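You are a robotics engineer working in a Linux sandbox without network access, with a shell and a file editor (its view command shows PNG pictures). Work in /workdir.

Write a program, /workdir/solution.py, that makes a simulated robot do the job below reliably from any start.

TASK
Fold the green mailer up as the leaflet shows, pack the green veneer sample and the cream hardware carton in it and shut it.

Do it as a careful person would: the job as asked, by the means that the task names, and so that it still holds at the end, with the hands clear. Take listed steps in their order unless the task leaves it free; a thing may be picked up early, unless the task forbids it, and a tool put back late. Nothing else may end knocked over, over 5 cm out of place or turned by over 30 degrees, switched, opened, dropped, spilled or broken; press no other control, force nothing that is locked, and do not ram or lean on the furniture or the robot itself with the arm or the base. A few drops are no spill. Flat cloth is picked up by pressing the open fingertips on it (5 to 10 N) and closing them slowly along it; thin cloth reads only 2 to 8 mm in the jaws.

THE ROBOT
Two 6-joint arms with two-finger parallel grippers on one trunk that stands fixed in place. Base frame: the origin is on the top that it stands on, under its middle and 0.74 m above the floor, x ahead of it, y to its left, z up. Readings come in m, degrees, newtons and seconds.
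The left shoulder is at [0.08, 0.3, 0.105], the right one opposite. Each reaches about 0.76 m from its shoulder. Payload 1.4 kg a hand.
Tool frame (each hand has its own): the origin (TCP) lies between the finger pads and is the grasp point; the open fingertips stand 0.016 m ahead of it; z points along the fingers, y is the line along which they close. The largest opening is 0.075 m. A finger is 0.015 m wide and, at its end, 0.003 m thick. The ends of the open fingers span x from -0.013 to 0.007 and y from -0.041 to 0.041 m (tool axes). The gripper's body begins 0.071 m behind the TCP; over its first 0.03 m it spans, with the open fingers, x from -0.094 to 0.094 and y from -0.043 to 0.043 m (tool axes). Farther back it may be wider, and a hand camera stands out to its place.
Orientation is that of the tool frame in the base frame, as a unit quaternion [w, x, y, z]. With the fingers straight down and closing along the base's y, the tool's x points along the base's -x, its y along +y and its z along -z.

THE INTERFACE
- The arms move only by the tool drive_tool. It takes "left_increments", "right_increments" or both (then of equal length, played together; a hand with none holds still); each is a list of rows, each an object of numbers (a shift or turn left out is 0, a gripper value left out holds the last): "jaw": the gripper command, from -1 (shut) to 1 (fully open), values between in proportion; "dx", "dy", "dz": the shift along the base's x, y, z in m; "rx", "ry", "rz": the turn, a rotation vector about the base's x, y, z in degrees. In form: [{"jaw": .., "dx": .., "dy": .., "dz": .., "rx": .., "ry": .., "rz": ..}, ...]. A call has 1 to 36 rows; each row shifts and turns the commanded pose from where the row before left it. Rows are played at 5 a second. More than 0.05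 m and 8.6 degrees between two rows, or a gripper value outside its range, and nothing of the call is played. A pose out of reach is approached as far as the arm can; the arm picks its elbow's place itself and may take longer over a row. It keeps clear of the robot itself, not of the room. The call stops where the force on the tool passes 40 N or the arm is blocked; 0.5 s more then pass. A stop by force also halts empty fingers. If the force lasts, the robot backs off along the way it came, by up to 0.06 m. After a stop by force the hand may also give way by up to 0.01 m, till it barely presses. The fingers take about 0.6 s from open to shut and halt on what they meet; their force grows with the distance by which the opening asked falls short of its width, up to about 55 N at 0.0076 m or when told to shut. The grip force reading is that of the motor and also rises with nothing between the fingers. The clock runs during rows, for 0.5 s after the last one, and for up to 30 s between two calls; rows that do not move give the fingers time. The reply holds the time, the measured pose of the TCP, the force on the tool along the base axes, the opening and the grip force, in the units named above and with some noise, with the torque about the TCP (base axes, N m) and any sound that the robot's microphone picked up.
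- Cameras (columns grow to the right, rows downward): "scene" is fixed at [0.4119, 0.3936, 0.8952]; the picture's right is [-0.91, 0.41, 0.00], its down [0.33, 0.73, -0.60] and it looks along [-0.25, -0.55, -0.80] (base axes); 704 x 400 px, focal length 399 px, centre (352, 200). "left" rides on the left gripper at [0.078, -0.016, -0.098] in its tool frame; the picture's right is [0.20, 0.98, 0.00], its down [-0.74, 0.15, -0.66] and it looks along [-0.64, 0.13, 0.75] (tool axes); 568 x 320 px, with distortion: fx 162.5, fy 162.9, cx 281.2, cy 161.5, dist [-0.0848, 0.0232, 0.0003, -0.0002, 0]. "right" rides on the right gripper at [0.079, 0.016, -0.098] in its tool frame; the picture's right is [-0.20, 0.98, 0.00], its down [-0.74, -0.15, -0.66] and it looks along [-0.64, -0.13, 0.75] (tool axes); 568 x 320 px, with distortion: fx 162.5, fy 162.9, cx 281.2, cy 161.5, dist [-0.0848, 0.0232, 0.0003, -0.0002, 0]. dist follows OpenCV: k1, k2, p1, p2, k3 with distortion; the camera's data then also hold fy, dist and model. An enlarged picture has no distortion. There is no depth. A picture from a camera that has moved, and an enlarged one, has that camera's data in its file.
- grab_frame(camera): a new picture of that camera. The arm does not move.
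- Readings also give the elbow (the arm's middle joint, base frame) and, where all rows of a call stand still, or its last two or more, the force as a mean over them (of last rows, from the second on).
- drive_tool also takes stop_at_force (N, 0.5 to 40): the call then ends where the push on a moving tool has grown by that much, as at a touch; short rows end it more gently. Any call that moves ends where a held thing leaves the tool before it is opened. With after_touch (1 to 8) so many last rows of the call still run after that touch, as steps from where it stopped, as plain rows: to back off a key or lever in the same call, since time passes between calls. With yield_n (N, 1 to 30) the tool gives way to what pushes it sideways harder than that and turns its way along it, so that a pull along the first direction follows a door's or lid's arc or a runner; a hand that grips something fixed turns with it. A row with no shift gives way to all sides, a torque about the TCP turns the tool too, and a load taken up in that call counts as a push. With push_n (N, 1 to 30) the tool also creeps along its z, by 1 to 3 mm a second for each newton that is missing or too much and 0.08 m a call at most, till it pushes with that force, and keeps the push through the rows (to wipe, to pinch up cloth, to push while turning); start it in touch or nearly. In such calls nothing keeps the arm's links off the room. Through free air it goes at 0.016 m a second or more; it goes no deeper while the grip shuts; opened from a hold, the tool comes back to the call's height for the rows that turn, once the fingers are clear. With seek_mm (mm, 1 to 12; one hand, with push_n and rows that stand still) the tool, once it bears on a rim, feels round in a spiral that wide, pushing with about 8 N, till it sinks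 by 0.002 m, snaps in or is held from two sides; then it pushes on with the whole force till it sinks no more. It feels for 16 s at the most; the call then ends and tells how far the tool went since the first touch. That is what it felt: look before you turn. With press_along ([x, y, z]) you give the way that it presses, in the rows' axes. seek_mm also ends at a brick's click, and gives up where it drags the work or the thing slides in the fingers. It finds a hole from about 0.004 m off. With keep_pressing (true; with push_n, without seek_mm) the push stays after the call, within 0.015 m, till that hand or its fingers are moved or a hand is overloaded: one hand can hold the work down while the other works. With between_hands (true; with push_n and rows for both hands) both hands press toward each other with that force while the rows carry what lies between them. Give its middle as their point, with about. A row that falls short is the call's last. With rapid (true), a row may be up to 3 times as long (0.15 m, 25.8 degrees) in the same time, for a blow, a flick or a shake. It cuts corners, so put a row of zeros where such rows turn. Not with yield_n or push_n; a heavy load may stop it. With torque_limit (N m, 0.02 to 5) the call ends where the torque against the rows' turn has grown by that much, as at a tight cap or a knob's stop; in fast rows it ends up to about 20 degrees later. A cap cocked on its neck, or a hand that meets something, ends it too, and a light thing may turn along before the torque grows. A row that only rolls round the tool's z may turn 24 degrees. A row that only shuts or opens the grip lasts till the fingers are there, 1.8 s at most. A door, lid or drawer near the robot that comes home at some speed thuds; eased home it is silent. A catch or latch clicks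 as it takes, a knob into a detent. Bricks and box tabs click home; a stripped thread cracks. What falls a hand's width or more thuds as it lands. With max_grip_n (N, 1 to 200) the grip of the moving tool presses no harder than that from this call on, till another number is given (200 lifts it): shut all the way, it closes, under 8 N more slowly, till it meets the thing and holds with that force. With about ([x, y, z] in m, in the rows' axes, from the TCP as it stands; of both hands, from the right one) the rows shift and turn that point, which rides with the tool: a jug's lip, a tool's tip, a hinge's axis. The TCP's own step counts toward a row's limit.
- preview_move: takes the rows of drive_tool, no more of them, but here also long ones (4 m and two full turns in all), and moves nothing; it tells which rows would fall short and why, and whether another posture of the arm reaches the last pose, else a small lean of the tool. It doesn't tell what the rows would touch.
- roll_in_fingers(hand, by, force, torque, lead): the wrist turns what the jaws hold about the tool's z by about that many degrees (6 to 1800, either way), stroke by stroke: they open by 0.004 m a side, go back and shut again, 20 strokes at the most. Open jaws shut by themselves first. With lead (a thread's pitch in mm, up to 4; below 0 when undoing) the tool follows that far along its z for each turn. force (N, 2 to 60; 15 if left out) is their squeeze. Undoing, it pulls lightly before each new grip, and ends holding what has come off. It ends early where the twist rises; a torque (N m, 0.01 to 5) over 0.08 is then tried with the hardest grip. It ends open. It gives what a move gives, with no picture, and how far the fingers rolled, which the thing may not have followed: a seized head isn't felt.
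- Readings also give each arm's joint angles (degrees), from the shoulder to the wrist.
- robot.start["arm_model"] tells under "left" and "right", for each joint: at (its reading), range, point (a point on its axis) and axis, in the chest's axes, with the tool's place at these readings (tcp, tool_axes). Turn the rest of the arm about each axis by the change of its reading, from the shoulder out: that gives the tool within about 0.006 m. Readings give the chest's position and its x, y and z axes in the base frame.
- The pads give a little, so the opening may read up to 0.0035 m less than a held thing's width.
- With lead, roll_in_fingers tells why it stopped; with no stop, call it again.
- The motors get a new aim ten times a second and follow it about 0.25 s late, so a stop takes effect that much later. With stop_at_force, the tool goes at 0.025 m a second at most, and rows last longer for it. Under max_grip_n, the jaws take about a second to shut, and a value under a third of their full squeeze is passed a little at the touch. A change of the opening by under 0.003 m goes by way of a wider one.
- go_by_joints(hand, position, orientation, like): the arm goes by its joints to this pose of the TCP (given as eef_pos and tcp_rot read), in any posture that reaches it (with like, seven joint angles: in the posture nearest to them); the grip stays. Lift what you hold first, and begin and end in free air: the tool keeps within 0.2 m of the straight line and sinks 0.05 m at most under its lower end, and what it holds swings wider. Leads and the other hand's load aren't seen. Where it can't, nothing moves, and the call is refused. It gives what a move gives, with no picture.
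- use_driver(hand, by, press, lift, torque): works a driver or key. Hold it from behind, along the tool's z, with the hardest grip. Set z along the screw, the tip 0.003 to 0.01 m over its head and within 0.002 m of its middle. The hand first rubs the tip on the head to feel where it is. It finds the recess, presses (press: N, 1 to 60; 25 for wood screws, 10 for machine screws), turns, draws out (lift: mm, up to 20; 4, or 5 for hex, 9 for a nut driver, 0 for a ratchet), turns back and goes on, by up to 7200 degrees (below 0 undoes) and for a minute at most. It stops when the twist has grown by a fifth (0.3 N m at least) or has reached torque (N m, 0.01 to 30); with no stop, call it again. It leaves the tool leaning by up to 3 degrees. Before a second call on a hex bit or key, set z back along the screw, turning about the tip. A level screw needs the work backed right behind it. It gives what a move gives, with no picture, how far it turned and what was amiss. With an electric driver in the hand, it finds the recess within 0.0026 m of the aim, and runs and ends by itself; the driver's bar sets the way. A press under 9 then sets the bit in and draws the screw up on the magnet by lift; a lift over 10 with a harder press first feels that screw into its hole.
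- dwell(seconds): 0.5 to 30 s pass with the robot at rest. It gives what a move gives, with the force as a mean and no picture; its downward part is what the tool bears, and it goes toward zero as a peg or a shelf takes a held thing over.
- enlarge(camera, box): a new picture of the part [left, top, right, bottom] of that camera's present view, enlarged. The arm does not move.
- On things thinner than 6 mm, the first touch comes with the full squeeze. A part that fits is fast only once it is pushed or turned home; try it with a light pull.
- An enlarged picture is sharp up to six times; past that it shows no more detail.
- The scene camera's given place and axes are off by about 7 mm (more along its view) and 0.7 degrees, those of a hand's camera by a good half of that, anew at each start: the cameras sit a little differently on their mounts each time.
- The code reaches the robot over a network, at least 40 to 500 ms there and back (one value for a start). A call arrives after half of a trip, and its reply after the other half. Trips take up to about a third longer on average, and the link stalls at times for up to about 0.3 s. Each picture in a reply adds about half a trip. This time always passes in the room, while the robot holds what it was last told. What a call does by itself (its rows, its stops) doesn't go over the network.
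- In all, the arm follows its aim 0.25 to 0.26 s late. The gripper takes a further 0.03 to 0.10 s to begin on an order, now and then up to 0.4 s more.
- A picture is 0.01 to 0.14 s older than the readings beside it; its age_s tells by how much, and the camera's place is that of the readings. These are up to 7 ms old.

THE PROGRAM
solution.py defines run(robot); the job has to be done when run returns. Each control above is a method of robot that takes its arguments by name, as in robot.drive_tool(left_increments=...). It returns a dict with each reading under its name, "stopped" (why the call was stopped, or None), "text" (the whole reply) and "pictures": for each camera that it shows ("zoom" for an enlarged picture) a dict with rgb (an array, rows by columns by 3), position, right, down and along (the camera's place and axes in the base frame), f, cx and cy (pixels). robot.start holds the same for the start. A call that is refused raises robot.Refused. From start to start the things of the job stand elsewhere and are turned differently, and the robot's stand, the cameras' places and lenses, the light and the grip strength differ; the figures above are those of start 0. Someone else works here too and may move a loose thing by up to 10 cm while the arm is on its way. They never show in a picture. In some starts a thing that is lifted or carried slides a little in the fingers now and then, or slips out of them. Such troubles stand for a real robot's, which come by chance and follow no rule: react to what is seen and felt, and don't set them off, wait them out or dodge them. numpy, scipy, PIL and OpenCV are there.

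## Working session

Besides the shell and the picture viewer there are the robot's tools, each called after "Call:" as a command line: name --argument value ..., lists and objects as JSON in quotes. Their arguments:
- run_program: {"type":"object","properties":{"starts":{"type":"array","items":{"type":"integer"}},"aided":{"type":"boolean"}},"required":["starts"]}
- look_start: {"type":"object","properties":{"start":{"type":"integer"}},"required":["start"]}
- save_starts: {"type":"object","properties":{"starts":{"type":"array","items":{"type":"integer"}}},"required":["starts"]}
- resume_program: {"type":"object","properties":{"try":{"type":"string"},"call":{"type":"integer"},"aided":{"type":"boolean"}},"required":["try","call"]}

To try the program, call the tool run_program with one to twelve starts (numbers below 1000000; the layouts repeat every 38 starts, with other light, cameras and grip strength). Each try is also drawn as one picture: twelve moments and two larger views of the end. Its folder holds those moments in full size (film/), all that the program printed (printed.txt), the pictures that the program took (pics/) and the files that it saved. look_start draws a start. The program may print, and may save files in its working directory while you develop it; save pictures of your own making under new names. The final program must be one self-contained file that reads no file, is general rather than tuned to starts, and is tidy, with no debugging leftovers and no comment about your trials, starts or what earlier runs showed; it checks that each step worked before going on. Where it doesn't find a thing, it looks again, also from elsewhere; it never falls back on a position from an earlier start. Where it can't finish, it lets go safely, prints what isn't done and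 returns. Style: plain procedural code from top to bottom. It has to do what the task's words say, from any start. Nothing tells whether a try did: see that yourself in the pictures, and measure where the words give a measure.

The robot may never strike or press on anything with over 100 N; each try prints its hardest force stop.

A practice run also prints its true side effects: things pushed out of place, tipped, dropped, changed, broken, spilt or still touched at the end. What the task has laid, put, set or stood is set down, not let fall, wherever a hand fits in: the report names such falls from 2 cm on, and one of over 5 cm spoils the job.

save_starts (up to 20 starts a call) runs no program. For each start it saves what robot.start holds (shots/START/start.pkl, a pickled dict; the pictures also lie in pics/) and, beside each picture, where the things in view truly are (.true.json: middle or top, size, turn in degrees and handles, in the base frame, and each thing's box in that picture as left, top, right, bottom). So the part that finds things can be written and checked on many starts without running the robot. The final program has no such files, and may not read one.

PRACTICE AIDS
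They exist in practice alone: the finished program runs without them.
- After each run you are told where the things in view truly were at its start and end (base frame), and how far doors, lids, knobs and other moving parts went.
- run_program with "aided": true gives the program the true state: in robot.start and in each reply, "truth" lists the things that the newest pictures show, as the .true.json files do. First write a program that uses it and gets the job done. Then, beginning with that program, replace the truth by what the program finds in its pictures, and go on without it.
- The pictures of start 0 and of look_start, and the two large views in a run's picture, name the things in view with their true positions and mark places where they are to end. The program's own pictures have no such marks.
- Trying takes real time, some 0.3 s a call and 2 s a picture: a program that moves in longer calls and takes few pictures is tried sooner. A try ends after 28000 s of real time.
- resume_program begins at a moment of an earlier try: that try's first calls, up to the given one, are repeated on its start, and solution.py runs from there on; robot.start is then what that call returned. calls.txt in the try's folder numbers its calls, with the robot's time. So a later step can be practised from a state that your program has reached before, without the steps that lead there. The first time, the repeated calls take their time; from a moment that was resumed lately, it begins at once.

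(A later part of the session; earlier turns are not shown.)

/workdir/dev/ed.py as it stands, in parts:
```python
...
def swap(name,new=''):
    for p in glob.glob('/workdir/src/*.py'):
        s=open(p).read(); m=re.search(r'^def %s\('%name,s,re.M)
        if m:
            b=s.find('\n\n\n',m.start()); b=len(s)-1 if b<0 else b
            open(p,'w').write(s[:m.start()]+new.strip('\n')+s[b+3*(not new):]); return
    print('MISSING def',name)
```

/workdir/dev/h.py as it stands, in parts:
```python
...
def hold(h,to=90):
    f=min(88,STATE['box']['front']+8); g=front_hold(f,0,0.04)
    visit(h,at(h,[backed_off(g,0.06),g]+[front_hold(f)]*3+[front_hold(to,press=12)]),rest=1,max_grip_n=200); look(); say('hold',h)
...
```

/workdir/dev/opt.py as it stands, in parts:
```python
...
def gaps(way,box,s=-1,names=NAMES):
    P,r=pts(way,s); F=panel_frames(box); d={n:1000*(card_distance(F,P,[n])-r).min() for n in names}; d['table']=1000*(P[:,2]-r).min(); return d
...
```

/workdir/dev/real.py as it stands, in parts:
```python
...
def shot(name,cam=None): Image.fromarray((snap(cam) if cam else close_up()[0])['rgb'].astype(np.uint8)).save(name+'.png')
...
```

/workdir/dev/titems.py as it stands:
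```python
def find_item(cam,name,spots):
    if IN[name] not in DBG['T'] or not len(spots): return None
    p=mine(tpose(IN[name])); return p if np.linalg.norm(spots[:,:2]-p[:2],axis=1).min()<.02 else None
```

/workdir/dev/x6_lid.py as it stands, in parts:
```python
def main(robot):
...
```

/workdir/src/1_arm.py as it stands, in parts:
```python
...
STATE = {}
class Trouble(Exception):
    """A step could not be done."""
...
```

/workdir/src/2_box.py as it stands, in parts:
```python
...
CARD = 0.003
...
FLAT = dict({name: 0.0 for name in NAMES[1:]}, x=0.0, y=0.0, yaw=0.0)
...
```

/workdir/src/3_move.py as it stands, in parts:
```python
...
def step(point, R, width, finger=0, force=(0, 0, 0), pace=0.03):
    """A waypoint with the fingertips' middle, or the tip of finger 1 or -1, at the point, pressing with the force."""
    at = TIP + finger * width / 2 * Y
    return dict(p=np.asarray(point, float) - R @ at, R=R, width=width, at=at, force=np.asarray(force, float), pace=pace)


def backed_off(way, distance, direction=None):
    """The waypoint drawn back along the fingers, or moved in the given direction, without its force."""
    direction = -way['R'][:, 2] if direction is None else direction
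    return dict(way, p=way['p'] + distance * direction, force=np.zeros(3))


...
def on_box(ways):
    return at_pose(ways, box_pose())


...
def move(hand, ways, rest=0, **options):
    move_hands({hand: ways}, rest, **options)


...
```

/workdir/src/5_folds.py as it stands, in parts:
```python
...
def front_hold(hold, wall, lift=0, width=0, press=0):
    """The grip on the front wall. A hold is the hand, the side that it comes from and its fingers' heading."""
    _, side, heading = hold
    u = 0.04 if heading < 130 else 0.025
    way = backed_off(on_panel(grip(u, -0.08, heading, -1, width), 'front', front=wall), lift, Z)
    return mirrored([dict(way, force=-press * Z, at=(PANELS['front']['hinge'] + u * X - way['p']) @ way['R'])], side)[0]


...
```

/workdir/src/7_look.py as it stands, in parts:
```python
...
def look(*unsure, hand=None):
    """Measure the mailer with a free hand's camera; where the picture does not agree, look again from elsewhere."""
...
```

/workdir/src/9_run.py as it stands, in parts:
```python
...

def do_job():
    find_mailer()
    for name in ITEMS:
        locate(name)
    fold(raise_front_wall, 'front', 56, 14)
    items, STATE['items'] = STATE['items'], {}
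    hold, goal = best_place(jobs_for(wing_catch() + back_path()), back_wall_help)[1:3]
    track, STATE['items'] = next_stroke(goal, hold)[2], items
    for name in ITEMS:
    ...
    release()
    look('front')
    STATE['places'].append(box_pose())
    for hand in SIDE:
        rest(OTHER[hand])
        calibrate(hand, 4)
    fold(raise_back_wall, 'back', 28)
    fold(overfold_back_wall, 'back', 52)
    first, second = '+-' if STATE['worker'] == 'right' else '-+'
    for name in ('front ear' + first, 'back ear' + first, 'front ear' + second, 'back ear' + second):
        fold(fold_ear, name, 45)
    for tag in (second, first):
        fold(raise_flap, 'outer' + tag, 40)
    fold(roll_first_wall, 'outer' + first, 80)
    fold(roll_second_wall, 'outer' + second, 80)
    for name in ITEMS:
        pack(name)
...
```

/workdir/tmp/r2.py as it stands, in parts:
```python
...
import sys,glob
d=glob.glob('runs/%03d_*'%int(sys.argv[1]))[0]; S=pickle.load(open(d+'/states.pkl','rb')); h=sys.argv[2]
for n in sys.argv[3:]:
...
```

```bash
cd /workdir && ./lg - 26 v | grep -E '^>#(130|148|61)' | cut -c1-1200; ls runs/055*/film runs/055*/pics | tr '\n' ' ' | sed 's/[^ ]*json//g' | cut -c1-1200; cat dev/mont.py
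```

```text
>#61 raise_front_wall ; .63 ront_wall:1431 r err[1 -7 3] F[2 -4 14] w15.5 g1 F=78; .64 ront_wall:1432 r err[-1 1 -3] F[0 1 -1] w40.1 g0 F=58; l#67 r 0.90 M24,-1,49 e1,0,0 ; plan l16(24,-1,-72) 1 125; loc#69 v [31 -27 -154] e [0 0 0]; loc#71 v [31 -27 -154] e [0 0 0]; .73 move_item:1609 r err[-1 0 -3] F[0 1 -1] w51.7 g35 ; .75 move_item:1617 r err[-1 2 -4] F[1 1 -1] w51.7 g35 ; .77 move_item:1621 r err[0 0 2] F[0 0 2] w51.7 g35 ; .78 move_item:1623 r err[-1 2 -3] F[0 0 0] w61.5 g0 ; moved#78 v r; loc#80 h [25 34 6] e [0 0 0]; loc#83 h [25 34 6] e [0 0 0]; .85 move_item:1609 l err[1 -1 -5] F[-1 1 -1] w47.8 g35 ; .87 move_item:1617 l err[2 -2 -3] F[-1 0 -2] w47.8 g34 ; .89 move_item:1621 l err[3 0 1] F[0 0 1] w47.8 g35 ; .90 move_item:1623 l err[1 -2 -2] F[0 -1 -1] w61.7 g0 ; moved#90 h l; .93 take_hold:1353 r err[1 3 2] F[0 -1 1] w2.0 g60 F=66; .94 bring:1370 r err[3 0 3] F[-1 0 0] w2.0 g60 ; l#97 l 0.90 M29,8,-41 e1,-1,0 ; .98 release:1343 r err[1 -2 -4] F[0 0 0] w39.9 g0 F=58; l#102 r 0.83 M29,8,-41 e1,-2,0 ; .104 take_hold:1353 r err[-1 4 4] F[1 0 0] w2.0 g60 F=66; .105 bring:1370 r err[0 6 4] F[1 1 2] w2.0 g60 F=72; l#108 l 0.87 M25,-1,-72 e-1,-1,0 ; .109 release:1343 r err[0 -2 
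>#130 raise_back_wall ; plan l16(24,-1,-72) 1 125; .132 take_hold:1353 r err[0 0 1] F[0 1 0] w2.0 g60 F=68; .134 back_wall:1443 r err[5 -7 -8] F[0 0 -1] w2.0 g60 tilt21 F=33; .135 back_wall:1444 l err[-2 4 0] F[-1 2 1] w2.0 g60 tilt26 F=29 B=8 L=16 w-=30; .136 back_wall:1450 l err[-4 10 0] F[-2 2 1] w2.0 g60 F=70 B=4 w-=27; .137 release:1343 r err[0 -4 -4] F[0 0 -1] w40.1 g0 F=60 L=10; ! 138 stopped in row 8 (right hand): the held thing left the tool; ! 141 stopped in row 5 (right hand): the force on the tool passed its limit at 41 N ;
>#148 raise_back_wall ; plan l16(28,-1,-64) 1 125; .151 take_hold:1353 r err[-1 -2 -1] F[0 -1 0] w2.0 g60 F=87; .153 back_wall:1443 r err[1 -11 -7] F[0 1 0] w2.0 g60 tilt13 F=42; .154 back_wall:1444 l err[1 -3 4] F[0 0 0] w2.4 g29 tilt24 F=31 B=5 L=15 w-=28; .155 back_wall:1450 l err[0 2 0] F[-1 2 -1] w2.4 g28 tilt4 F=74 L=8 w-=25; .156 release:1343 r err[-1 -3 -5] F[-1 0 0] w39.9 g0 tilt4 ; ! 157 stopped in row 8 (right hand): the held thing left the tool; .160 back_wall:1455 r err[3 -2 -2] F[-1 0 16] w0.0 g43 F=71 B=13 L=5; .161 back_wall:1456 l err[-1 -2 -3] F[0 0 -2] w29.9 g0 B=28 w-=13; .162 back_wall:1457 r err[0 -1 -3] F[0 1 -1] w0.0 g43 tilt11 ; l#165 l 0.71 M27,-1,-67 e0,0,1 tilt11 ~B19;
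runs/055_start26/film: 00_0s.png 01_26s.png 02_46s.png 03_74s.png 04_105s.png 05_131s.png 06_170s.png 07_211s.png 08_264s.png 09_333s.png 10_393s.png 11_462s.png  runs/055_start26/pics:  000_left.png  000_right.png  000_scene.png  006_scene.png  007_zoom.png  009_right.png  012_right.png  015_right.png  018_right.png  021_right.png  025_left.png  029_left.png  032_left.png  035_left.png  038_left.png  042_right.png  044_right.png  046_right.png  049_left.png  051_left.png  055_right.png  056_zoom.png  064_right.png  065_zoom.png  071_right.png  072_zoom.png  079_right.png  080_zoom.png  087_right.png  088_zoom.png  091_right.png  093_right.png  104_left.png  107_left.png  123_left.png  124_zoom.png  128_right.png  129_zoom.png  135_left.png  136_zoom.png  140_right.png  141_zoom.png  144_left.png  146_left.png  148_left.png  151_left.png  154_right.png  156_right.png  158_right.png  161_right.png  180_right.png  181_zoom.png  200_left.png  201_zoom.png  217_right.png  218_zoom.png  220_right.png  221_zoom.png  224_right.png  225_zoom.png 
import sys, cv2, numpy as np, glob, os
# usage: mont.py [run|-] cols scale names...
d=sys.argv[1]
import os; os.path.exists('/workdir/tmp/a.png') and os.remove('/workdir/tmp/a.png')
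d=sorted(glob.glob('/workdir/runs/*'))[-1] if d=='-' else glob.glob('/workdir/runs/%03d_*%s'%(int(d.split(':')[0]),(d.split(':')+[''])[1]))[0]
cols=int(sys.argv[2]); sc=float(sys.argv[3]); ims=[]
for n in sys.argv[4:]:
    for f in sorted(glob.glob(f'{d}/{n}.png')+glob.glob(f'{d}/{n}.jpg')):
        im=cv2.imread(f)
        if im.shape[1]==704 and os.environ.get('CROP','1')=='1': im=im[:,68:636]
        if im.shape[0]==320: im=im[::-1,::-1]
        im=(255*(im/255.)**0.75).astype(np.uint8)
        im=cv2.resize(im,None,fx=sc,fy=sc,interpolation=cv2.INTER_AREA if sc<1 else cv2.INTER_CUBIC)
        cv2.putText(im,os.path.basename(f)[:-4],(3,14),0,0.5,(0,255,255),1); ims.append(im)
cols=min(cols,len(ims)); w=max(i.shape[1] for i in ims); rows=[]
for k in range(0,len(ims),cols):
    hh=max(i.shape[0] for i in ims[k:k+cols]); R=np.zeros((hh,w*cols,3),np.uint8)
    for j,i in enumerate(ims[k:k+cols]): R[:i.shape[0],j*w:j*w+i.shape[1]]=i
    rows.append(R)
cv2.imwrite('/workdir/tmp/a.png',np.vstack(rows))
```

View /workdir/runs/055_start26/film.png

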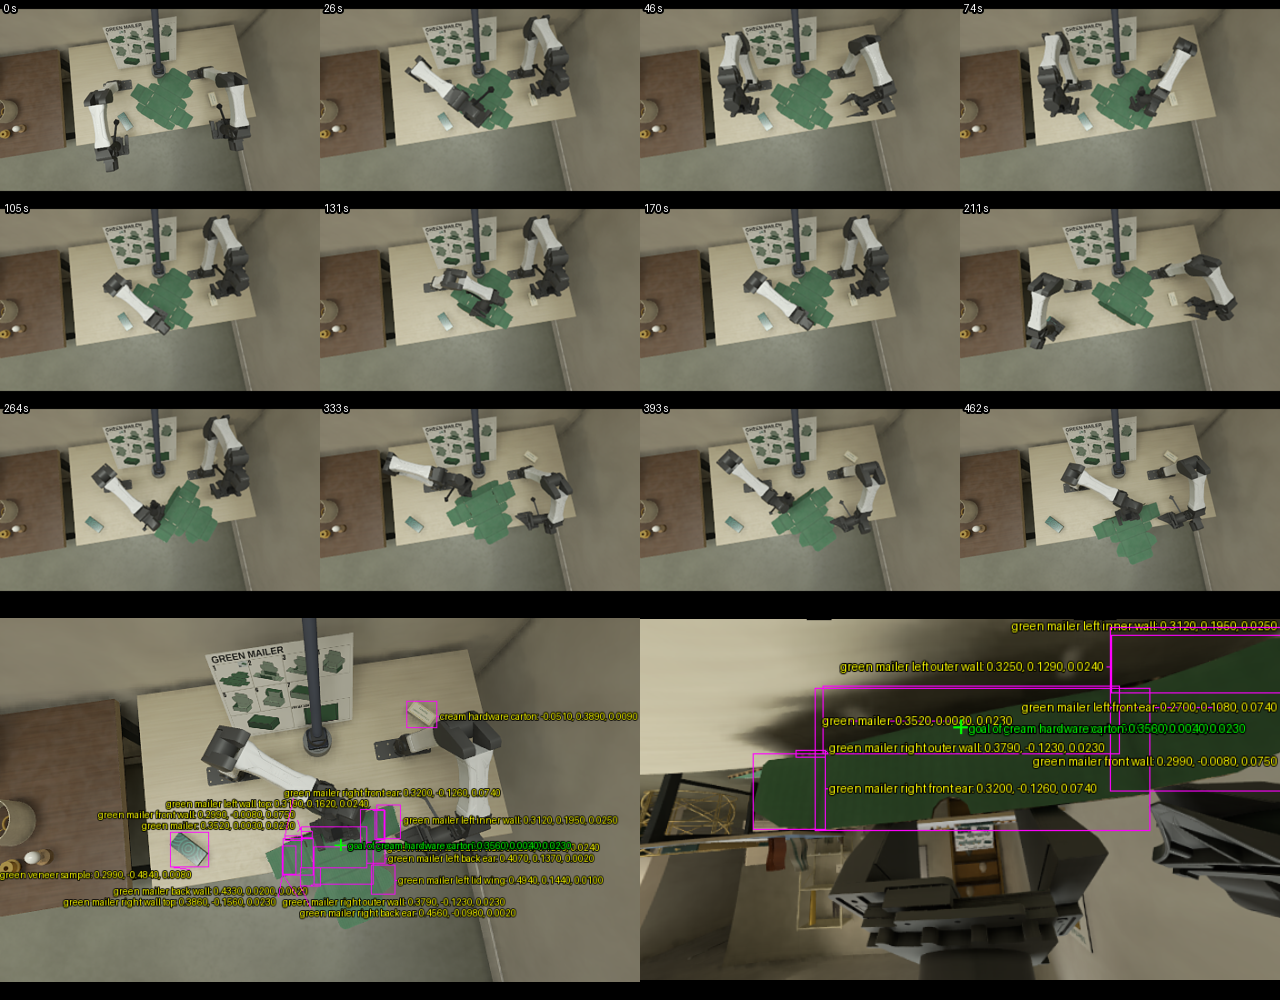

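```bash
cd /workdir && sed -n '137,147p' runs/055*/calls.txt | cut -c1-200; sed -n '/^def seg/,/^def touch/p' dev/opt.py | head -n -1 | sed '1i from functools import lru_cache' >> dev/sh.py; cat >> dev/sh.py <<'E'
def near(way,lim=8,s=-1,**ang): return ' '.join('%s:%d'%(k,v) for k,v in gaps(way,dict(FLAT,**ang),s).items() if v<lim)
E
cat > tmp/d.py <<'E'
exec(open('/workdir/dev/sh.py').read())
P=lambda v,w,h,u=.03:step([u,v,CARD+.002],front_hold((0,1,h),w)['R'],0)
for a in ((-.025,65,115),(-.025,65,112),(-.035,72,105),(-.035,70,100),(-.03,72,100),(0,68,115),(0.005,68,125),(0,68,90)): print(a,near(P(*a),14,front=60,back=120),'|',near(P(*a),14,front=66,back=90))
E
python3 tmp/d.py
```

```text
137 341.4 s drive_tool
138 343.6 s drive_tool
139 344.6 s go_by_joints
140 345.5 s go_by_joints
141 347.2 s drive_tool
142 348.1 s go_by_joints
143 349.0 s go_by_joints
144 351.1 s drive_tool
145 353.0 s drive_tool
146 355.4 s drive_tool
147 355.5 s grab_frame
(-0.025, 65, 115) base:-1 front:-1 lid:12 tuck:9 front ear+:12 table:0 | base:-1 front:3 front ear+:10 table:0
(-0.025, 65, 112) base:-1 front:0 lid:12 tuck:9 table:0 | base:-1 front:3 front ear+:13 table:0
(-0.035, 72, 105) base:0 front:3 lid:7 tuck:-4 table:0 | base:0 front:3 table:0
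(-0.035, 70, 100) base:-1 front:5 lid:12 tuck:2 table:1 | base:-1 front:1 table:1
(-0.03, 72, 100) base:-1 front:6 lid:4 tuck:-8 table:1 | base:-1 front:3 table:1
(0, 68, 115) base:-1 lid:-3 tuck:-21 wing+:0 table:0 | base:-1 front:9 table:0
(0.005, 68, 125) base:-1 lid:-8 tuck:-18 wing+:-4 table:-1 | base:-1 table:-1
(0, 68, 90) base:0 lid:-2 tuck:-21 table:2 | base:0 front:10 table:2
```

```bash
cd /workdir
./ed <<'E'
swap('press_path','''
def press_path(hold, far_forward):
    """Shut fingers come down on the bottom, from over the front wall; far forward, they leave room for the back wall to lean in."""
    v, wall, heading, force = (-0.035, 72, 100, 16) if far_forward else (0.005, 68, hold[2] - 10, 12)
    press = step([0.03 * hold[1], v, CARD + 0.002], front_hold((*hold[:2], heading), wall)['R'], 0, 0, -force * Z, 0.01)
    return [dict(backed_off(press, 0.075, Z), pace=0.03), dict(backed_off(press, 0.018, Z), pace=0.02), backed_off(press, 0.002, Z), press, press]
''')
sub(5,"for width in (wide, 0.003, 0.003)]","for width in [wide] + [0.003] * 4]","(0, 40, 40)","(0, 46, 46)")
sub(8,"""    press = on_box(press_path(hold))
    move(hold[0], press)""","""    press = on_box(press_path(hold, False))
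    move(hold[0], press[:1] * 3 + press)""","0.13)] + press_path(hold)","0.13)] + press_path(hold, False)","press_path(hold))","press_path(hold, True))")
swap('fold','''
def fold(action, name, least, tries=4):
    """Repeat the action till the named panel is seen to stand at the least angle or more."""
    while STATE['box'][name] < least:
        if not tries:
            raise Trouble('the %s panel is not folded' % name)
        tries -= 1
        try:
            action(name)
            look(name, hand=STATE['worker'])
        except Trouble as trouble:
            print('Folding the %s panel: %s.' % (name, trouble))
            free_hands()
            look(name, 'front')
''')
sub(3,"raise Trouble('a move was cut short (%s)' % (reply['stopped'] or 'out of reach'))","raise Trouble('a move was cut short')")
E
cat > rs <<'E'
#!/usr/bin/env python3
import sys,glob,pickle
d=glob.glob('/workdir/runs/%03d_start%s'%(int(sys.argv[1]),sys.argv[4] if len(sys.argv)>4 else '*'))[0]; n=int(sys.argv[2])
s=open('/workdir/src/9_run.py').read(); L=s[s.index('def do_job'):].split('\n\n\n')[0].split('\n')[1:]; i=[sys.argv[3] in l for l in L].index(True)
while L[i].startswith('     '): i-=1
open('/workdir/dev/res.py','w').write('RES=%r\nRES_N=%d\ndef main():\n%s\n'%(pickle.load(open(d+'/states.pkl','rb'))[n],n,'\n'.join([l for l in L[:i] if 'first, second =' in l]+L[i:])))
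E
cat > dev/stop.py <<'E'
def free_hands(): shot('trouble'); raise RuntimeError('stop')
E
./rs 55 130 raise_back_wall; ./mk dev/real.py dev/titems.py dev/res.py dev/stop.py
```

```text
(no output)
```

Call:
resume_program --try "055_start26" --call 130 --aided true

```text
start 26: the program ran to its end; ended at 347 s after 13 calls; force stops 1, the hardest at 46 N; side effects: sample box front is still touched; sample box left dust is still touched; picture: runs/056_start26/film.png
truly, at the start (base frame, m): green mailer middle [0.246, -0.018, 0.002], turned 49.0 degrees; green veneer sample middle [0.312, -0.277, 0.008], turned -155.0 degrees; green mailer inside top [0.243, -0.016, 0.003], turned 49.0 degrees; cream hardware carton middle [0.254, 0.339, 0.009], turned 5.0 degrees; green mailer right inner wall middle [0.373, 0.131, 0.002], turned to 0.0 degrees (shut 90.0, open 0.0); green mailer right wall top middle [0.352, 0.105, 0.002], turned to 0.0 degrees (shut 90.0, open 0.0); green mailer left front ear middle [0.233, -0.165, 0.002], turned to -0.0 degrees (shut 90.0, open 0.0); green mailer right back ear middle [0.259, 0.128, 0.002], turned to 0.0 degrees (shut 90.0, open 0.0); green mailer right outer wall middle [0.33, 0.08, 0.002], turned to -0.0 degrees (shut 90.0, open 0.0); green mailer front wall middle [0.312, -0.075, 0.002], turned to 0.0 degrees (shut 90.0, open 0.0); green mailer right lid wing middle [0.186, 0.177, 0.002], turned to 0.0 degrees (shut 90.0, open 0.0); green mailer right front ear middle [0.389, 0.017, 0.002], turned to -0.0 degrees (shut 90.0, open 0.0); green mailer left outer wall middle [0.162, -0.116, 0.002], turned to -0.0 degrees (shut 90.0, open 0.0); green mailer left wall top middle [0.14, -0.142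, 0.002], turned to 0.0 degrees (shut 90.0, open 0.0); green mailer left inner wall middle [0.118, -0.167, 0.002], turned to 0.0 degrees (shut 90.0, open 0.0); green mailer back wall middle [0.18, 0.038, 0.002], turned to -0.0 degrees (shut 90.0, open 0.0)
truly, at the end (base frame, m): green mailer middle [0.252, -0.021, 0.002], turned -73.0 degrees; green veneer sample middle [0.299, -0.484, 0.008], turned -135.0 degrees; green mailer inside top [0.256, -0.02, 0.003], turned -73.0 degrees; cream hardware carton middle [-0.051, 0.389, 0.009], turned 44.0 degrees; green mailer left lid wing middle [0.38, 0.13, 0.034], turned to 26.1 degrees (shut 90.0, open 0.0); green mailer front wall middle [0.219, -0.031, 0.022], turned to 137.3 degrees (shut 90.0, open 0.0); green mailer right front ear middle [0.253, -0.147, 0.023], turned to -4.3 degrees (shut 90.0, open 0.0); green mailer right outer wall middle [0.29, -0.145, 0.002], turned to 0.1 degrees (shut 90.0, open 0.0); green mailer left back ear middle [0.299, 0.118, 0.005], turned to 1.3 degrees (shut 90.0, open 0.0); green mailer right wall top middle [0.3, -0.177, 0.002], turned to 0.0 degrees (shut 90.0, open 0.0); green mailer back wall middle [0.335, 0.004, 0.005], turned to 6.3 degrees (shut 90.0, open 0.0); green mailer right back ear middle [0.369, -0.111, 0.005], turned to 0.3 degrees (shut 90.0, open 0.0); green mailer lid middle [0.414, 0.029, 0.025], turned to 11.4 degrees (shut 90.0, open 0.0); green mailer right inner wall middle [0.31, -0.209, 0.002], turned to -0.0 degrees (shut 90.0, open 0.0); green mailer tuck flap middle [0.489, 0.051, 0.05], turned to 0.0 degrees (shut 90.0, open 0.0); green mailer left outer wall middle [0.214, 0.102, 0.002], turned to 0.1 degrees (shut 90.0, open 0.0)
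truly, parts that move: green mailer right inner wall turns from 90 (shut) to 0 (open) degrees: 0 at the start, 0 to 0 on the way, -0 at the end; green mailer right wall top turns from 90 (shut) to 0 (open) degrees: 0 at the start, -0.1 to 0 on the way, 0 at the end; green mailer left front ear turns from 90 (shut) to 0 (open) degrees: -0 at the start, -0 to -0 on the way, 0 at the end; green mailer right back ear turns from 90 (shut) to 0 (open) degrees: 0 at the start, 0 to 0.3 on the way, 0.3 at the end; green mailer right outer wall turns from 90 (shut) to 0 (open) degrees: -0 at the start, -0 to 0.5 on the way, 0.1 at the end; green mailer front wall turns from 90 (shut) to 0 (open) degrees: 0 at the start, 0 to 137.3 on the way, 137.3 at the end; green mailer right lid wing turns from 90 (shut) to 0 (open) degrees: 0 at the start, 0 to 0.1 on the way, 0.1 at the end; green mailer right front ear turns from 90 (shut) to 0 (open) degrees: -0 at the start, -4.3 to -0 on the way, -4.3 at the end
Folding the back panel: a move was cut short.
```

```bash
cd /workdir && ./lg
```

```text
== 056_start26

>#134 raise_back_wall ; plan l16(24,-1,-72) 1 125; ! 142 stopped in row 12 (right hand): the force on the tool passed its limit at 46 N ;
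TROUBLE#142 a move was cut short move_hands>play;;;During handling of the above exception, another exception occurred:;;Traceback (most recent call last):; File "solution.py", line 1829, in run; pause(0.5); STATE['camera']={n:snap(n) for n in('scene','left','right')}; main(); File "solution.py", line 1841, in main; fold(raise_back_wall, 'back', 28); File "solution.py", line 1699, in fold; free_hands(); File "solution.py", line 1857, in free_hands; def free_hands(): shot('trouble'); raise RuntimeError('stop');RuntimeError: stop;;
END#143 t347 real386 F137 B6 L11 T0 o+0 t+0 i+-0 fe+-4 be+0 w+0 o-0 t--0 i--0 fe-0 be-1 w-26;
```

```bash
cd /workdir && wc -l src/* && cat src/1_arm.py src/2_box.py
```

```text
  185 src/1_arm.py
  121 src/2_box.py
  195 src/3_move.py
  226 src/4_see.py
   87 src/4b_find.py
  219 src/5_folds.py
  121 src/6_plan.py
  171 src/7_look.py
  251 src/8_steps.py
   99 src/8b_items.py
   70 src/9_run.py
 1745 total
"""Fold the green mailer, pack the veneer sample and the hardware carton in it and shut it.

Lengths are in metres and angles in degrees. The mailer's own axes are u (along the front wall),
v (toward the lid) and z; a name that ends in + or - is the panel on that side of u.
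"""
import re
from itertools import product

import cv2
import numpy as np
from scipy.spatial.transform import Rotation

X, Y, Z = np.eye(3)
SIDE = {'left': 1.0, 'right': -1.0}
OTHER = {'left': 'right', 'right': 'left'}
STATE = {}


class Trouble(Exception):
    """A step could not be done."""


# ---------------------------------------------------------------- the arms

JOINT_LOW = np.array([-148, -88, 24, -88, 2, -118.])
JOINT_HIGH = np.array([173, 118, 175, 88, 178, 118.])
MOTOR_GIVE = np.degrees(1 / np.array([80, 80, 80, 10, 10, 10.]))    # degrees per N m
LINK_GIVE = np.array([0.06, 0.06, 0.04, 0.58, 0.7, 0.7])            # the same, unseen by the motors
TIP = np.array([-0.001, 0, 0.015])
OPEN = 0.075
# An arm's errors: six joint offsets, the camera's shift and turn, the foot's shift and tilt.
ERROR_GUESS = np.r_[np.zeros(16), -1.0]
ERROR_SPREAD = np.r_[1.2, 0.8, 0.8, 2.5, 2.5, 2.5, [0.004] * 3, [0.35] * 3, 0.012, 0.004, 0.003, 0.4, 0.6]


def sin(deg):
    return np.sin(np.radians(deg))


def cos(deg):
    return np.cos(np.radians(deg))


def unit(v):
    return v / np.linalg.norm(v, axis=-1, keepdims=True)


def rot(axis, deg):
    K = np.cross(np.eye(3), unit(np.asarray(axis, float)))
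    deg = np.asarray(deg, float)[..., None, None]
    return np.eye(3) + sin(deg) * K + (1 - cos(deg)) * (K @ K)


def turn_of(vector):
    return Rotation.from_rotvec(vector, degrees=True).as_matrix()


def turn_between(R0, R1):
    return Rotation.from_matrix(R1 @ np.swapaxes(R0, -1, -2)).as_rotvec(degrees=True)


def put(points, poses):
    """Points in a thing's own axes, at each of the poses (x, y, yaw)."""
    x, y, yaw = np.moveaxis(np.asarray(poses, float), -1, 0)[..., None]
    u, v, z = points.T
    return np.stack([x + u * cos(yaw) - v * sin(yaw), y + u * sin(yaw) + v * cos(yaw), z + 0 * x], -1)


def lattice(*ranges):
    return np.stack(np.meshgrid(*ranges, indexing='ij'), -1).reshape(-1, len(ranges))


def foot_of(hand):
    return np.array([0.06, 0.3 * SIDE[hand], 0.105])


def forward(hand, q):
    """The TCP's place and axes, and each joint's place and axis, for one or many postures."""
    s, q = SIDE[hand], np.moveaxis(np.asarray(q, float), -1, 0)
    swing = rot(Z, -s * q[0])
    pitch = swing @ rot(Y, q[1] + q[2] + q[3] - 180)
    lean = pitch @ rot(X, s * (q[4] - 90))
    R = lean @ rot(Z, s * q[5]) * [-1, 1, -1]
    shoulder = foot_of(hand) + swing @ [0.02, 0, 0]
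    elbow = shoulder + swing @ rot(Y, q[1]) @ [0, 0, 0.264]
    wrist = elbow + swing @ rot(Y, q[1] + q[2] - 90) @ [0.245, 0, 0.06]
    knuckle = wrist + pitch @ [0, 0, -0.074]
    places = np.stack([shoulder - swing @ [0.02, 0, 0], shoulder, elbow, wrist, knuckle, knuckle], -2)
    axes = np.stack([-s * swing @ Z, swing @ Y, swing @ Y, swing @ Y, s * pitch @ X, s * lean @ Z], -2)
    return knuckle + R @ [0.044, 0, 0.1663], R, places, axes


def inverse(hand, p, R):
    """The joint angles for a pose of the TCP; out of reach, the elbow's falls below its range."""
    s = SIDE[hand]
    w = p - R @ [0.044, 0, 0.1663] - foot_of(hand)
    swing = np.arctan2(w[..., 1], w[..., 0])
    M = rot(Z, -np.degrees(swing)) @ R * [-1, 1, -1]
    pitch = np.arctan2(M[..., 0, 2], M[..., 2, 2])
    lean = np.arcsin(np.clip(-M[..., 1, 2], -1, 1))
    roll = np.arctan2(M[..., 1, 0], M[..., 1, 1])
    r = np.hypot(w[..., 0], w[..., 1]) - 0.02 + 0.074 * np.sin(pitch)
    z = w[..., 2] + 0.074 * np.cos(pitch)
    upper, fore = 0.264, np.hypot(0.245, 0.06)
    c = (r * r + z * z - upper ** 2 - fore ** 2) / (2 * upper * fore)
    bend = np.arccos(np.clip(c, -1, 1))
    shoulder = np.arctan2(r, z) - np.arctan2(fore * np.sin(bend), upper + fore * np.cos(bend))
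    elbow = bend + np.arctan2(0.06, 0.245)
    return np.degrees(np.stack([-s * swing, shoulder, elbow - np.maximum(c - 1, 0),
                                pitch - shoulder - elbow + np.pi, np.pi / 2 + s * lean, s * roll], -1))


def joint_room(q):
    return np.minimum(q - JOINT_LOW, JOINT_HIGH - q).min(-1)


def joint_torques(places, axes, point, force):
    return (np.cross(point[..., None, :] - places, force[..., None, :]) * axes).sum(-1)


def sag(hand, q):
    """How far the arm's weight bends each joint beyond its reading."""
    p, R, places, axes = forward(hand, q)
    loads = ((1.4, places[..., 1:3, :].mean(-2)), (1.0, places[..., 2:4, :].mean(-2)),
             (0.45, places[..., 4, :] + 0.04 * SIDE[hand] * axes[..., 4, :]),
             (0.4, p + R @ [-0.044, 0, -0.16]), (0.7, p + R @ [-0.035, 0, -0.09]))
    return LINK_GIVE * sum(joint_torques(places, axes, middle, -9.8 * mass * Z) * (np.arange(6) <= link + 1)
                           for link, (mass, middle) in enumerate(loads))


def true_forward(hand, q):
    """Like forward, from the joints' readings to where the arm really is."""
    error, foot = STATE['error'][hand], foot_of(hand)
    tilt, shift = turn_of([*error[15:], 0]), foot + error[12:15]
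    p, R, places, axes = forward(hand, q + error[:6] + sag(hand, q))
    return (p - foot) @ tilt.T + shift, tilt @ R, (places - foot) @ tilt.T + shift, axes @ tilt.T


def true_inverse(hand, p, R):
    error, foot = STATE['error'][hand], foot_of(hand)
    tilt = turn_of([*error[15:], 0])
    q = inverse(hand, (p - foot - error[12:15]) @ tilt + foot, tilt.T @ R) - error[:6]
    return q - sag(hand, q)


def read_pose(hand):
    w, *xyz = STATE['reading'][hand + '_tcp_rot']
    return np.array(STATE['reading'][hand + '_eef_pos'], float), Rotation.from_quat([*xyz, w]).as_matrix()


def joints(hand):
    return inverse(hand, *read_pose(hand))


def opening(hand):
    return STATE['reading'][hand + '_width']


def with_radii(middles, radii):
    return np.concatenate([middles, np.broadcast_to(np.array(radii)[:, None], middles.shape[:-1] + (1,))], -1)


def tool_balls(hand, p, R, width):
    """Balls (x, y, z, radius) that cover the two fingers (4 each), the gripper's body and its camera."""
    w, s = width / 2 + 0.003, SIDE[hand]
    finger = np.array([[-0.002, w, 0.009, 0.007], [-0.011, w, -0.010, 0.018],
                       [-0.02, w, -0.04, 0.027], [-0.068, w, -0.05, 0.027]])
    tool = np.vstack([finger, finger * [1, -1, 1, 1],
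                      [[-0.025, 0, -0.085, 0.048], [-0.06, 0, -0.085, 0.048], [-0.044, 0, -0.13, 0.04],
                       [-0.044, 0, -0.166, 0.045], [0.015, 0, -0.13, 0.02], [0.05, -0.01 * s, -0.122, 0.02],
                       [0.083, -0.016 * s, -0.106, 0.024]]])
    return with_radii(p[..., None, :] + tool[:, :3] @ np.swapaxes(R, -1, -2), tool[:, 3])


def arm_balls(hand, q, width):
    """Balls that cover the hand (the first 15), the upper arm (6) and the forearm."""
    p, R, places, axes = true_forward(hand, q)
    shoulder, elbow, wrist, knuckle = (places[..., j, :] for j in (1, 2, 3, 4))
    bend = elbow + 0.057 * (wrist - elbow) + 0.231 * np.cross(wrist - elbow, axes[..., 2, :])
    links = [shoulder + (elbow - shoulder) * t for t in np.linspace(0, 1, 6)]
    links += [bend + (wrist - bend) * t for t in np.linspace(0.2, 1, 5)] + [knuckle + 0.065 * SIDE[hand] * axes[..., 4, :]]
    radii = [0.065] + [0.045] * 4 + [0.058] + [0.045] * 5 + [0.048]
    return np.concatenate([tool_balls(hand, p, R, width), with_radii(np.stack(links, -2), radii)], -2)


# ---------------------------------------------------------------- the mailer and what stands round it

CARD = 0.003
ITEMS = {'veneer sample': np.array([0.12, 0.052, 0.016]), 'hardware carton': np.array([0.095, 0.048, 0.017])}
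POST = np.array([[0, 0, z, 0.05 if z < 0.1 else 0.028] for z in np.arange(0.02, 0.9, 0.03)])


def make_panels():
    """The flat blank: for each panel its parent, a point on its hinge, the hinge's axis and its outline."""
    def strip(u, v0, v1):
        return [(-u, v0), (u, v0), (u, v1), (-u, v1)]
    tuck = [(-82, 227), (82, 227), (82, 260.3), (79.2, 270.8), (71.5, 278.5), (61, 281.3),
            (-61, 281.3), (-71.5, 278.5), (-79.2, 270.8), (-82, 260.3)]
    ear = [(95.2, 59.6), (143.5, 59.6), (147, 63.2), (147, 99.6), (122, 113.4), (95.2, 115.2)]
    wing = [(87.3, 120.3), (95.6, 121.4), (102, 124), (111, 130), (121, 140.3), (129.5, 152),
            (138, 166.3), (138, 201.8), (87.3, 220.2)]
    table = [('base', None, (0, 0), (1, 0), strip(98.3, -56.5, 56.5)),
             ('front', 'base', (0, -56.5), (-1, 0), strip(95.2, -117.3, -56.5)),
             ('back', 'base', (0, 56.5), (1, 0), strip(95.2, 56.5, 117.5)),
             ('lid', 'back', (0, 117.5), (1, 0), strip(87.3, 117.5, 227)),
             ('tuck', 'lid', (0, 227), (1, 0), tuck)]
    for s, tag in ((1, '+'), (-1, '-')):
        for name, parent, outline in (
                ('outer', 'base', [(98.3, -57.6), (159.7, -57.6), (159.7, 57.6), (98.3, 57.6)]),
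                ('top', 'outer' + tag, [(159.7, -53.6), (166.2, -53.6), (166.2, 53.6), (159.7, 53.6)]),
                ('inner', 'top' + tag, [(166.2, -53.3), (224.8, -50.6), (224.8, 50.6), (166.2, 53.3)]),
                ('front ear', 'front', [(u, -v) for u, v in ear[::-1]]),
                ('back ear', 'back', ear), ('wing', 'lid', wing)):
            hinge = min(u for u, v in outline)
            table.append((name + tag, parent, (s * hinge, 0), (0, -s), [(s * u, v) for u, v in outline][::s]))
    panels = {}
    for name, parent, hinge, axis, outline in table:
        outline = np.array(outline) / 1000
        normals = unit(np.roll(outline, -1, 0) - outline) @ [[0, -1], [1, 0]]
        panels[name] = dict(parent=parent, hinge=np.array([*hinge, 1.5]) / 1000, axis=np.array([*axis, 0.]),
                            outline=outline, normals=normals, limits=(normals * outline).sum(1))
    return panels


PANELS = make_panels()
NAMES = list(PANELS)
FLAT = dict({name: 0.0 for name in NAMES[1:]}, x=0.0, y=0.0, yaw=0.0)


def lying_at(pose, box):
    return dict(box, x=pose[0], y=pose[1], yaw=pose[2])


def panel_frames(box):
    """Where each panel is: the turn and shift from the flat blank's axes to the base frame."""
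    frames = {'base': (rot(Z, box['yaw']), np.array([box['x'], box['y'], 0]))}
    for name in NAMES[1:]:
        panel = PANELS[name]
        R, t = frames[panel['parent']]
        turn = rot(panel['axis'], box[name])
        frames[name] = (R @ turn, t + R @ (panel['hinge'] - turn @ panel['hinge']))
    return frames


def beyond_outline(name, points):
    return (points[..., :2] @ PANELS[name]['normals'].T - PANELS[name]['limits']).max(-1)


def card_distance(frames, points, names=NAMES):
    distance = np.inf
    for name in names:
        flat = (points - frames[name][1]) @ frames[name][0]
        distance = np.minimum(distance, np.hypot(np.maximum(beyond_outline(name, flat), 0), flat[..., 2] - CARD / 2))
    return distance - CARD / 2


def ball_gap(balls, others):
    """The least gap between each set of balls and the others."""
    c, o = balls[..., :3], np.swapaxes(others, -1, -2)
    squares = (c * c).sum(-1)[..., None] - 2 * c @ o[..., :3, :] + (o[..., :3, :] ** 2).sum(-2, keepdims=True)
    return (np.sqrt(np.maximum(squares, 0)) - balls[..., 3:] - o[..., 3:, :]).min((-1, -2), initial=1)


def from_leaflet(points):
    """The points along the leaflet's foot edge, behind that edge and above the table."""
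    x, y, yaw = STATE['leaflet']
    return np.moveaxis((points - [x, y, 0]) @ rot(Z, yaw), -1, 0)


def leaflet_distance(points):
    """The distance to the leaflet and to the wall behind it."""
    a, b, z = from_leaflet(points)
    beyond = np.array([z * cos(63) - b * sin(63), abs(a) - 0.21, z - 0.265])
    return np.minimum(np.hypot(np.maximum(beyond[::2].max(0), 0), np.maximum(beyond[1], 0)) + np.minimum(beyond.max(0), 0), 0.28 - b)


def on_table(points):
    """How far the points lie within the part of the table that is sure to be there; the leaflet stands at its back middle."""
    a, b, _ = from_leaflet(points)
    return np.min([0.53 - abs(a), b + 0.47 - 0.06 * abs(a), 0.15 - b], 0)


def item_balls():
    """Balls that cover the items that lie on the table."""
    spots = lattice([-0.4, -0.13, 0.13, 0.4], [-0.27, 0.27], [0.2])
    return np.vstack([np.zeros((0, 4))] + [with_radii(put(spots * ITEMS[name], pose), [0.018] * 8) for name, pose in STATE['items'].items()])


def arm_room(hand, q, width, box=None, other=None):
    """The least gap between the arm and itself, the post, the things, and if given the mailer and the other arm."""
    balls = arm_balls(hand, q, width)
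    c, r = balls[..., :3], balls[..., 3]
    own = np.linalg.norm(c[..., :15, None, :] - c[..., None, 15:20, :], axis=-1)
    foot = [[*foot_of(hand)[:2], 0.03, 0.045]]
    ahead = ((c[..., 11, :] - foot_of(hand)) * rot(Z, -SIDE[hand] * q[..., 0])[..., 0]).sum(-1)
    gaps = [(own - r[..., :15, None] - r[..., None, 15:20]).min((-1, -2)) + 0.01,
            ball_gap(balls[..., :15, :], np.array(foot)), ahead - 0.04,
            ball_gap(np.delete(balls, 15, -2), np.vstack([POST, item_balls()])),
            (c[..., 2] - r)[..., 10:].min(-1), (leaflet_distance(c) - r).min(-1) - 0.008]
    if box is not None:
        gaps += [np.delete(card_distance(panel_frames(box), c) - r, 15, -1).min(-1), (c[..., 2] - r).min(-1) - 0.012]
    if other is not None:
        gaps.append(ball_gap(balls, other) - 0.005)
    return np.min(gaps, 0)
```

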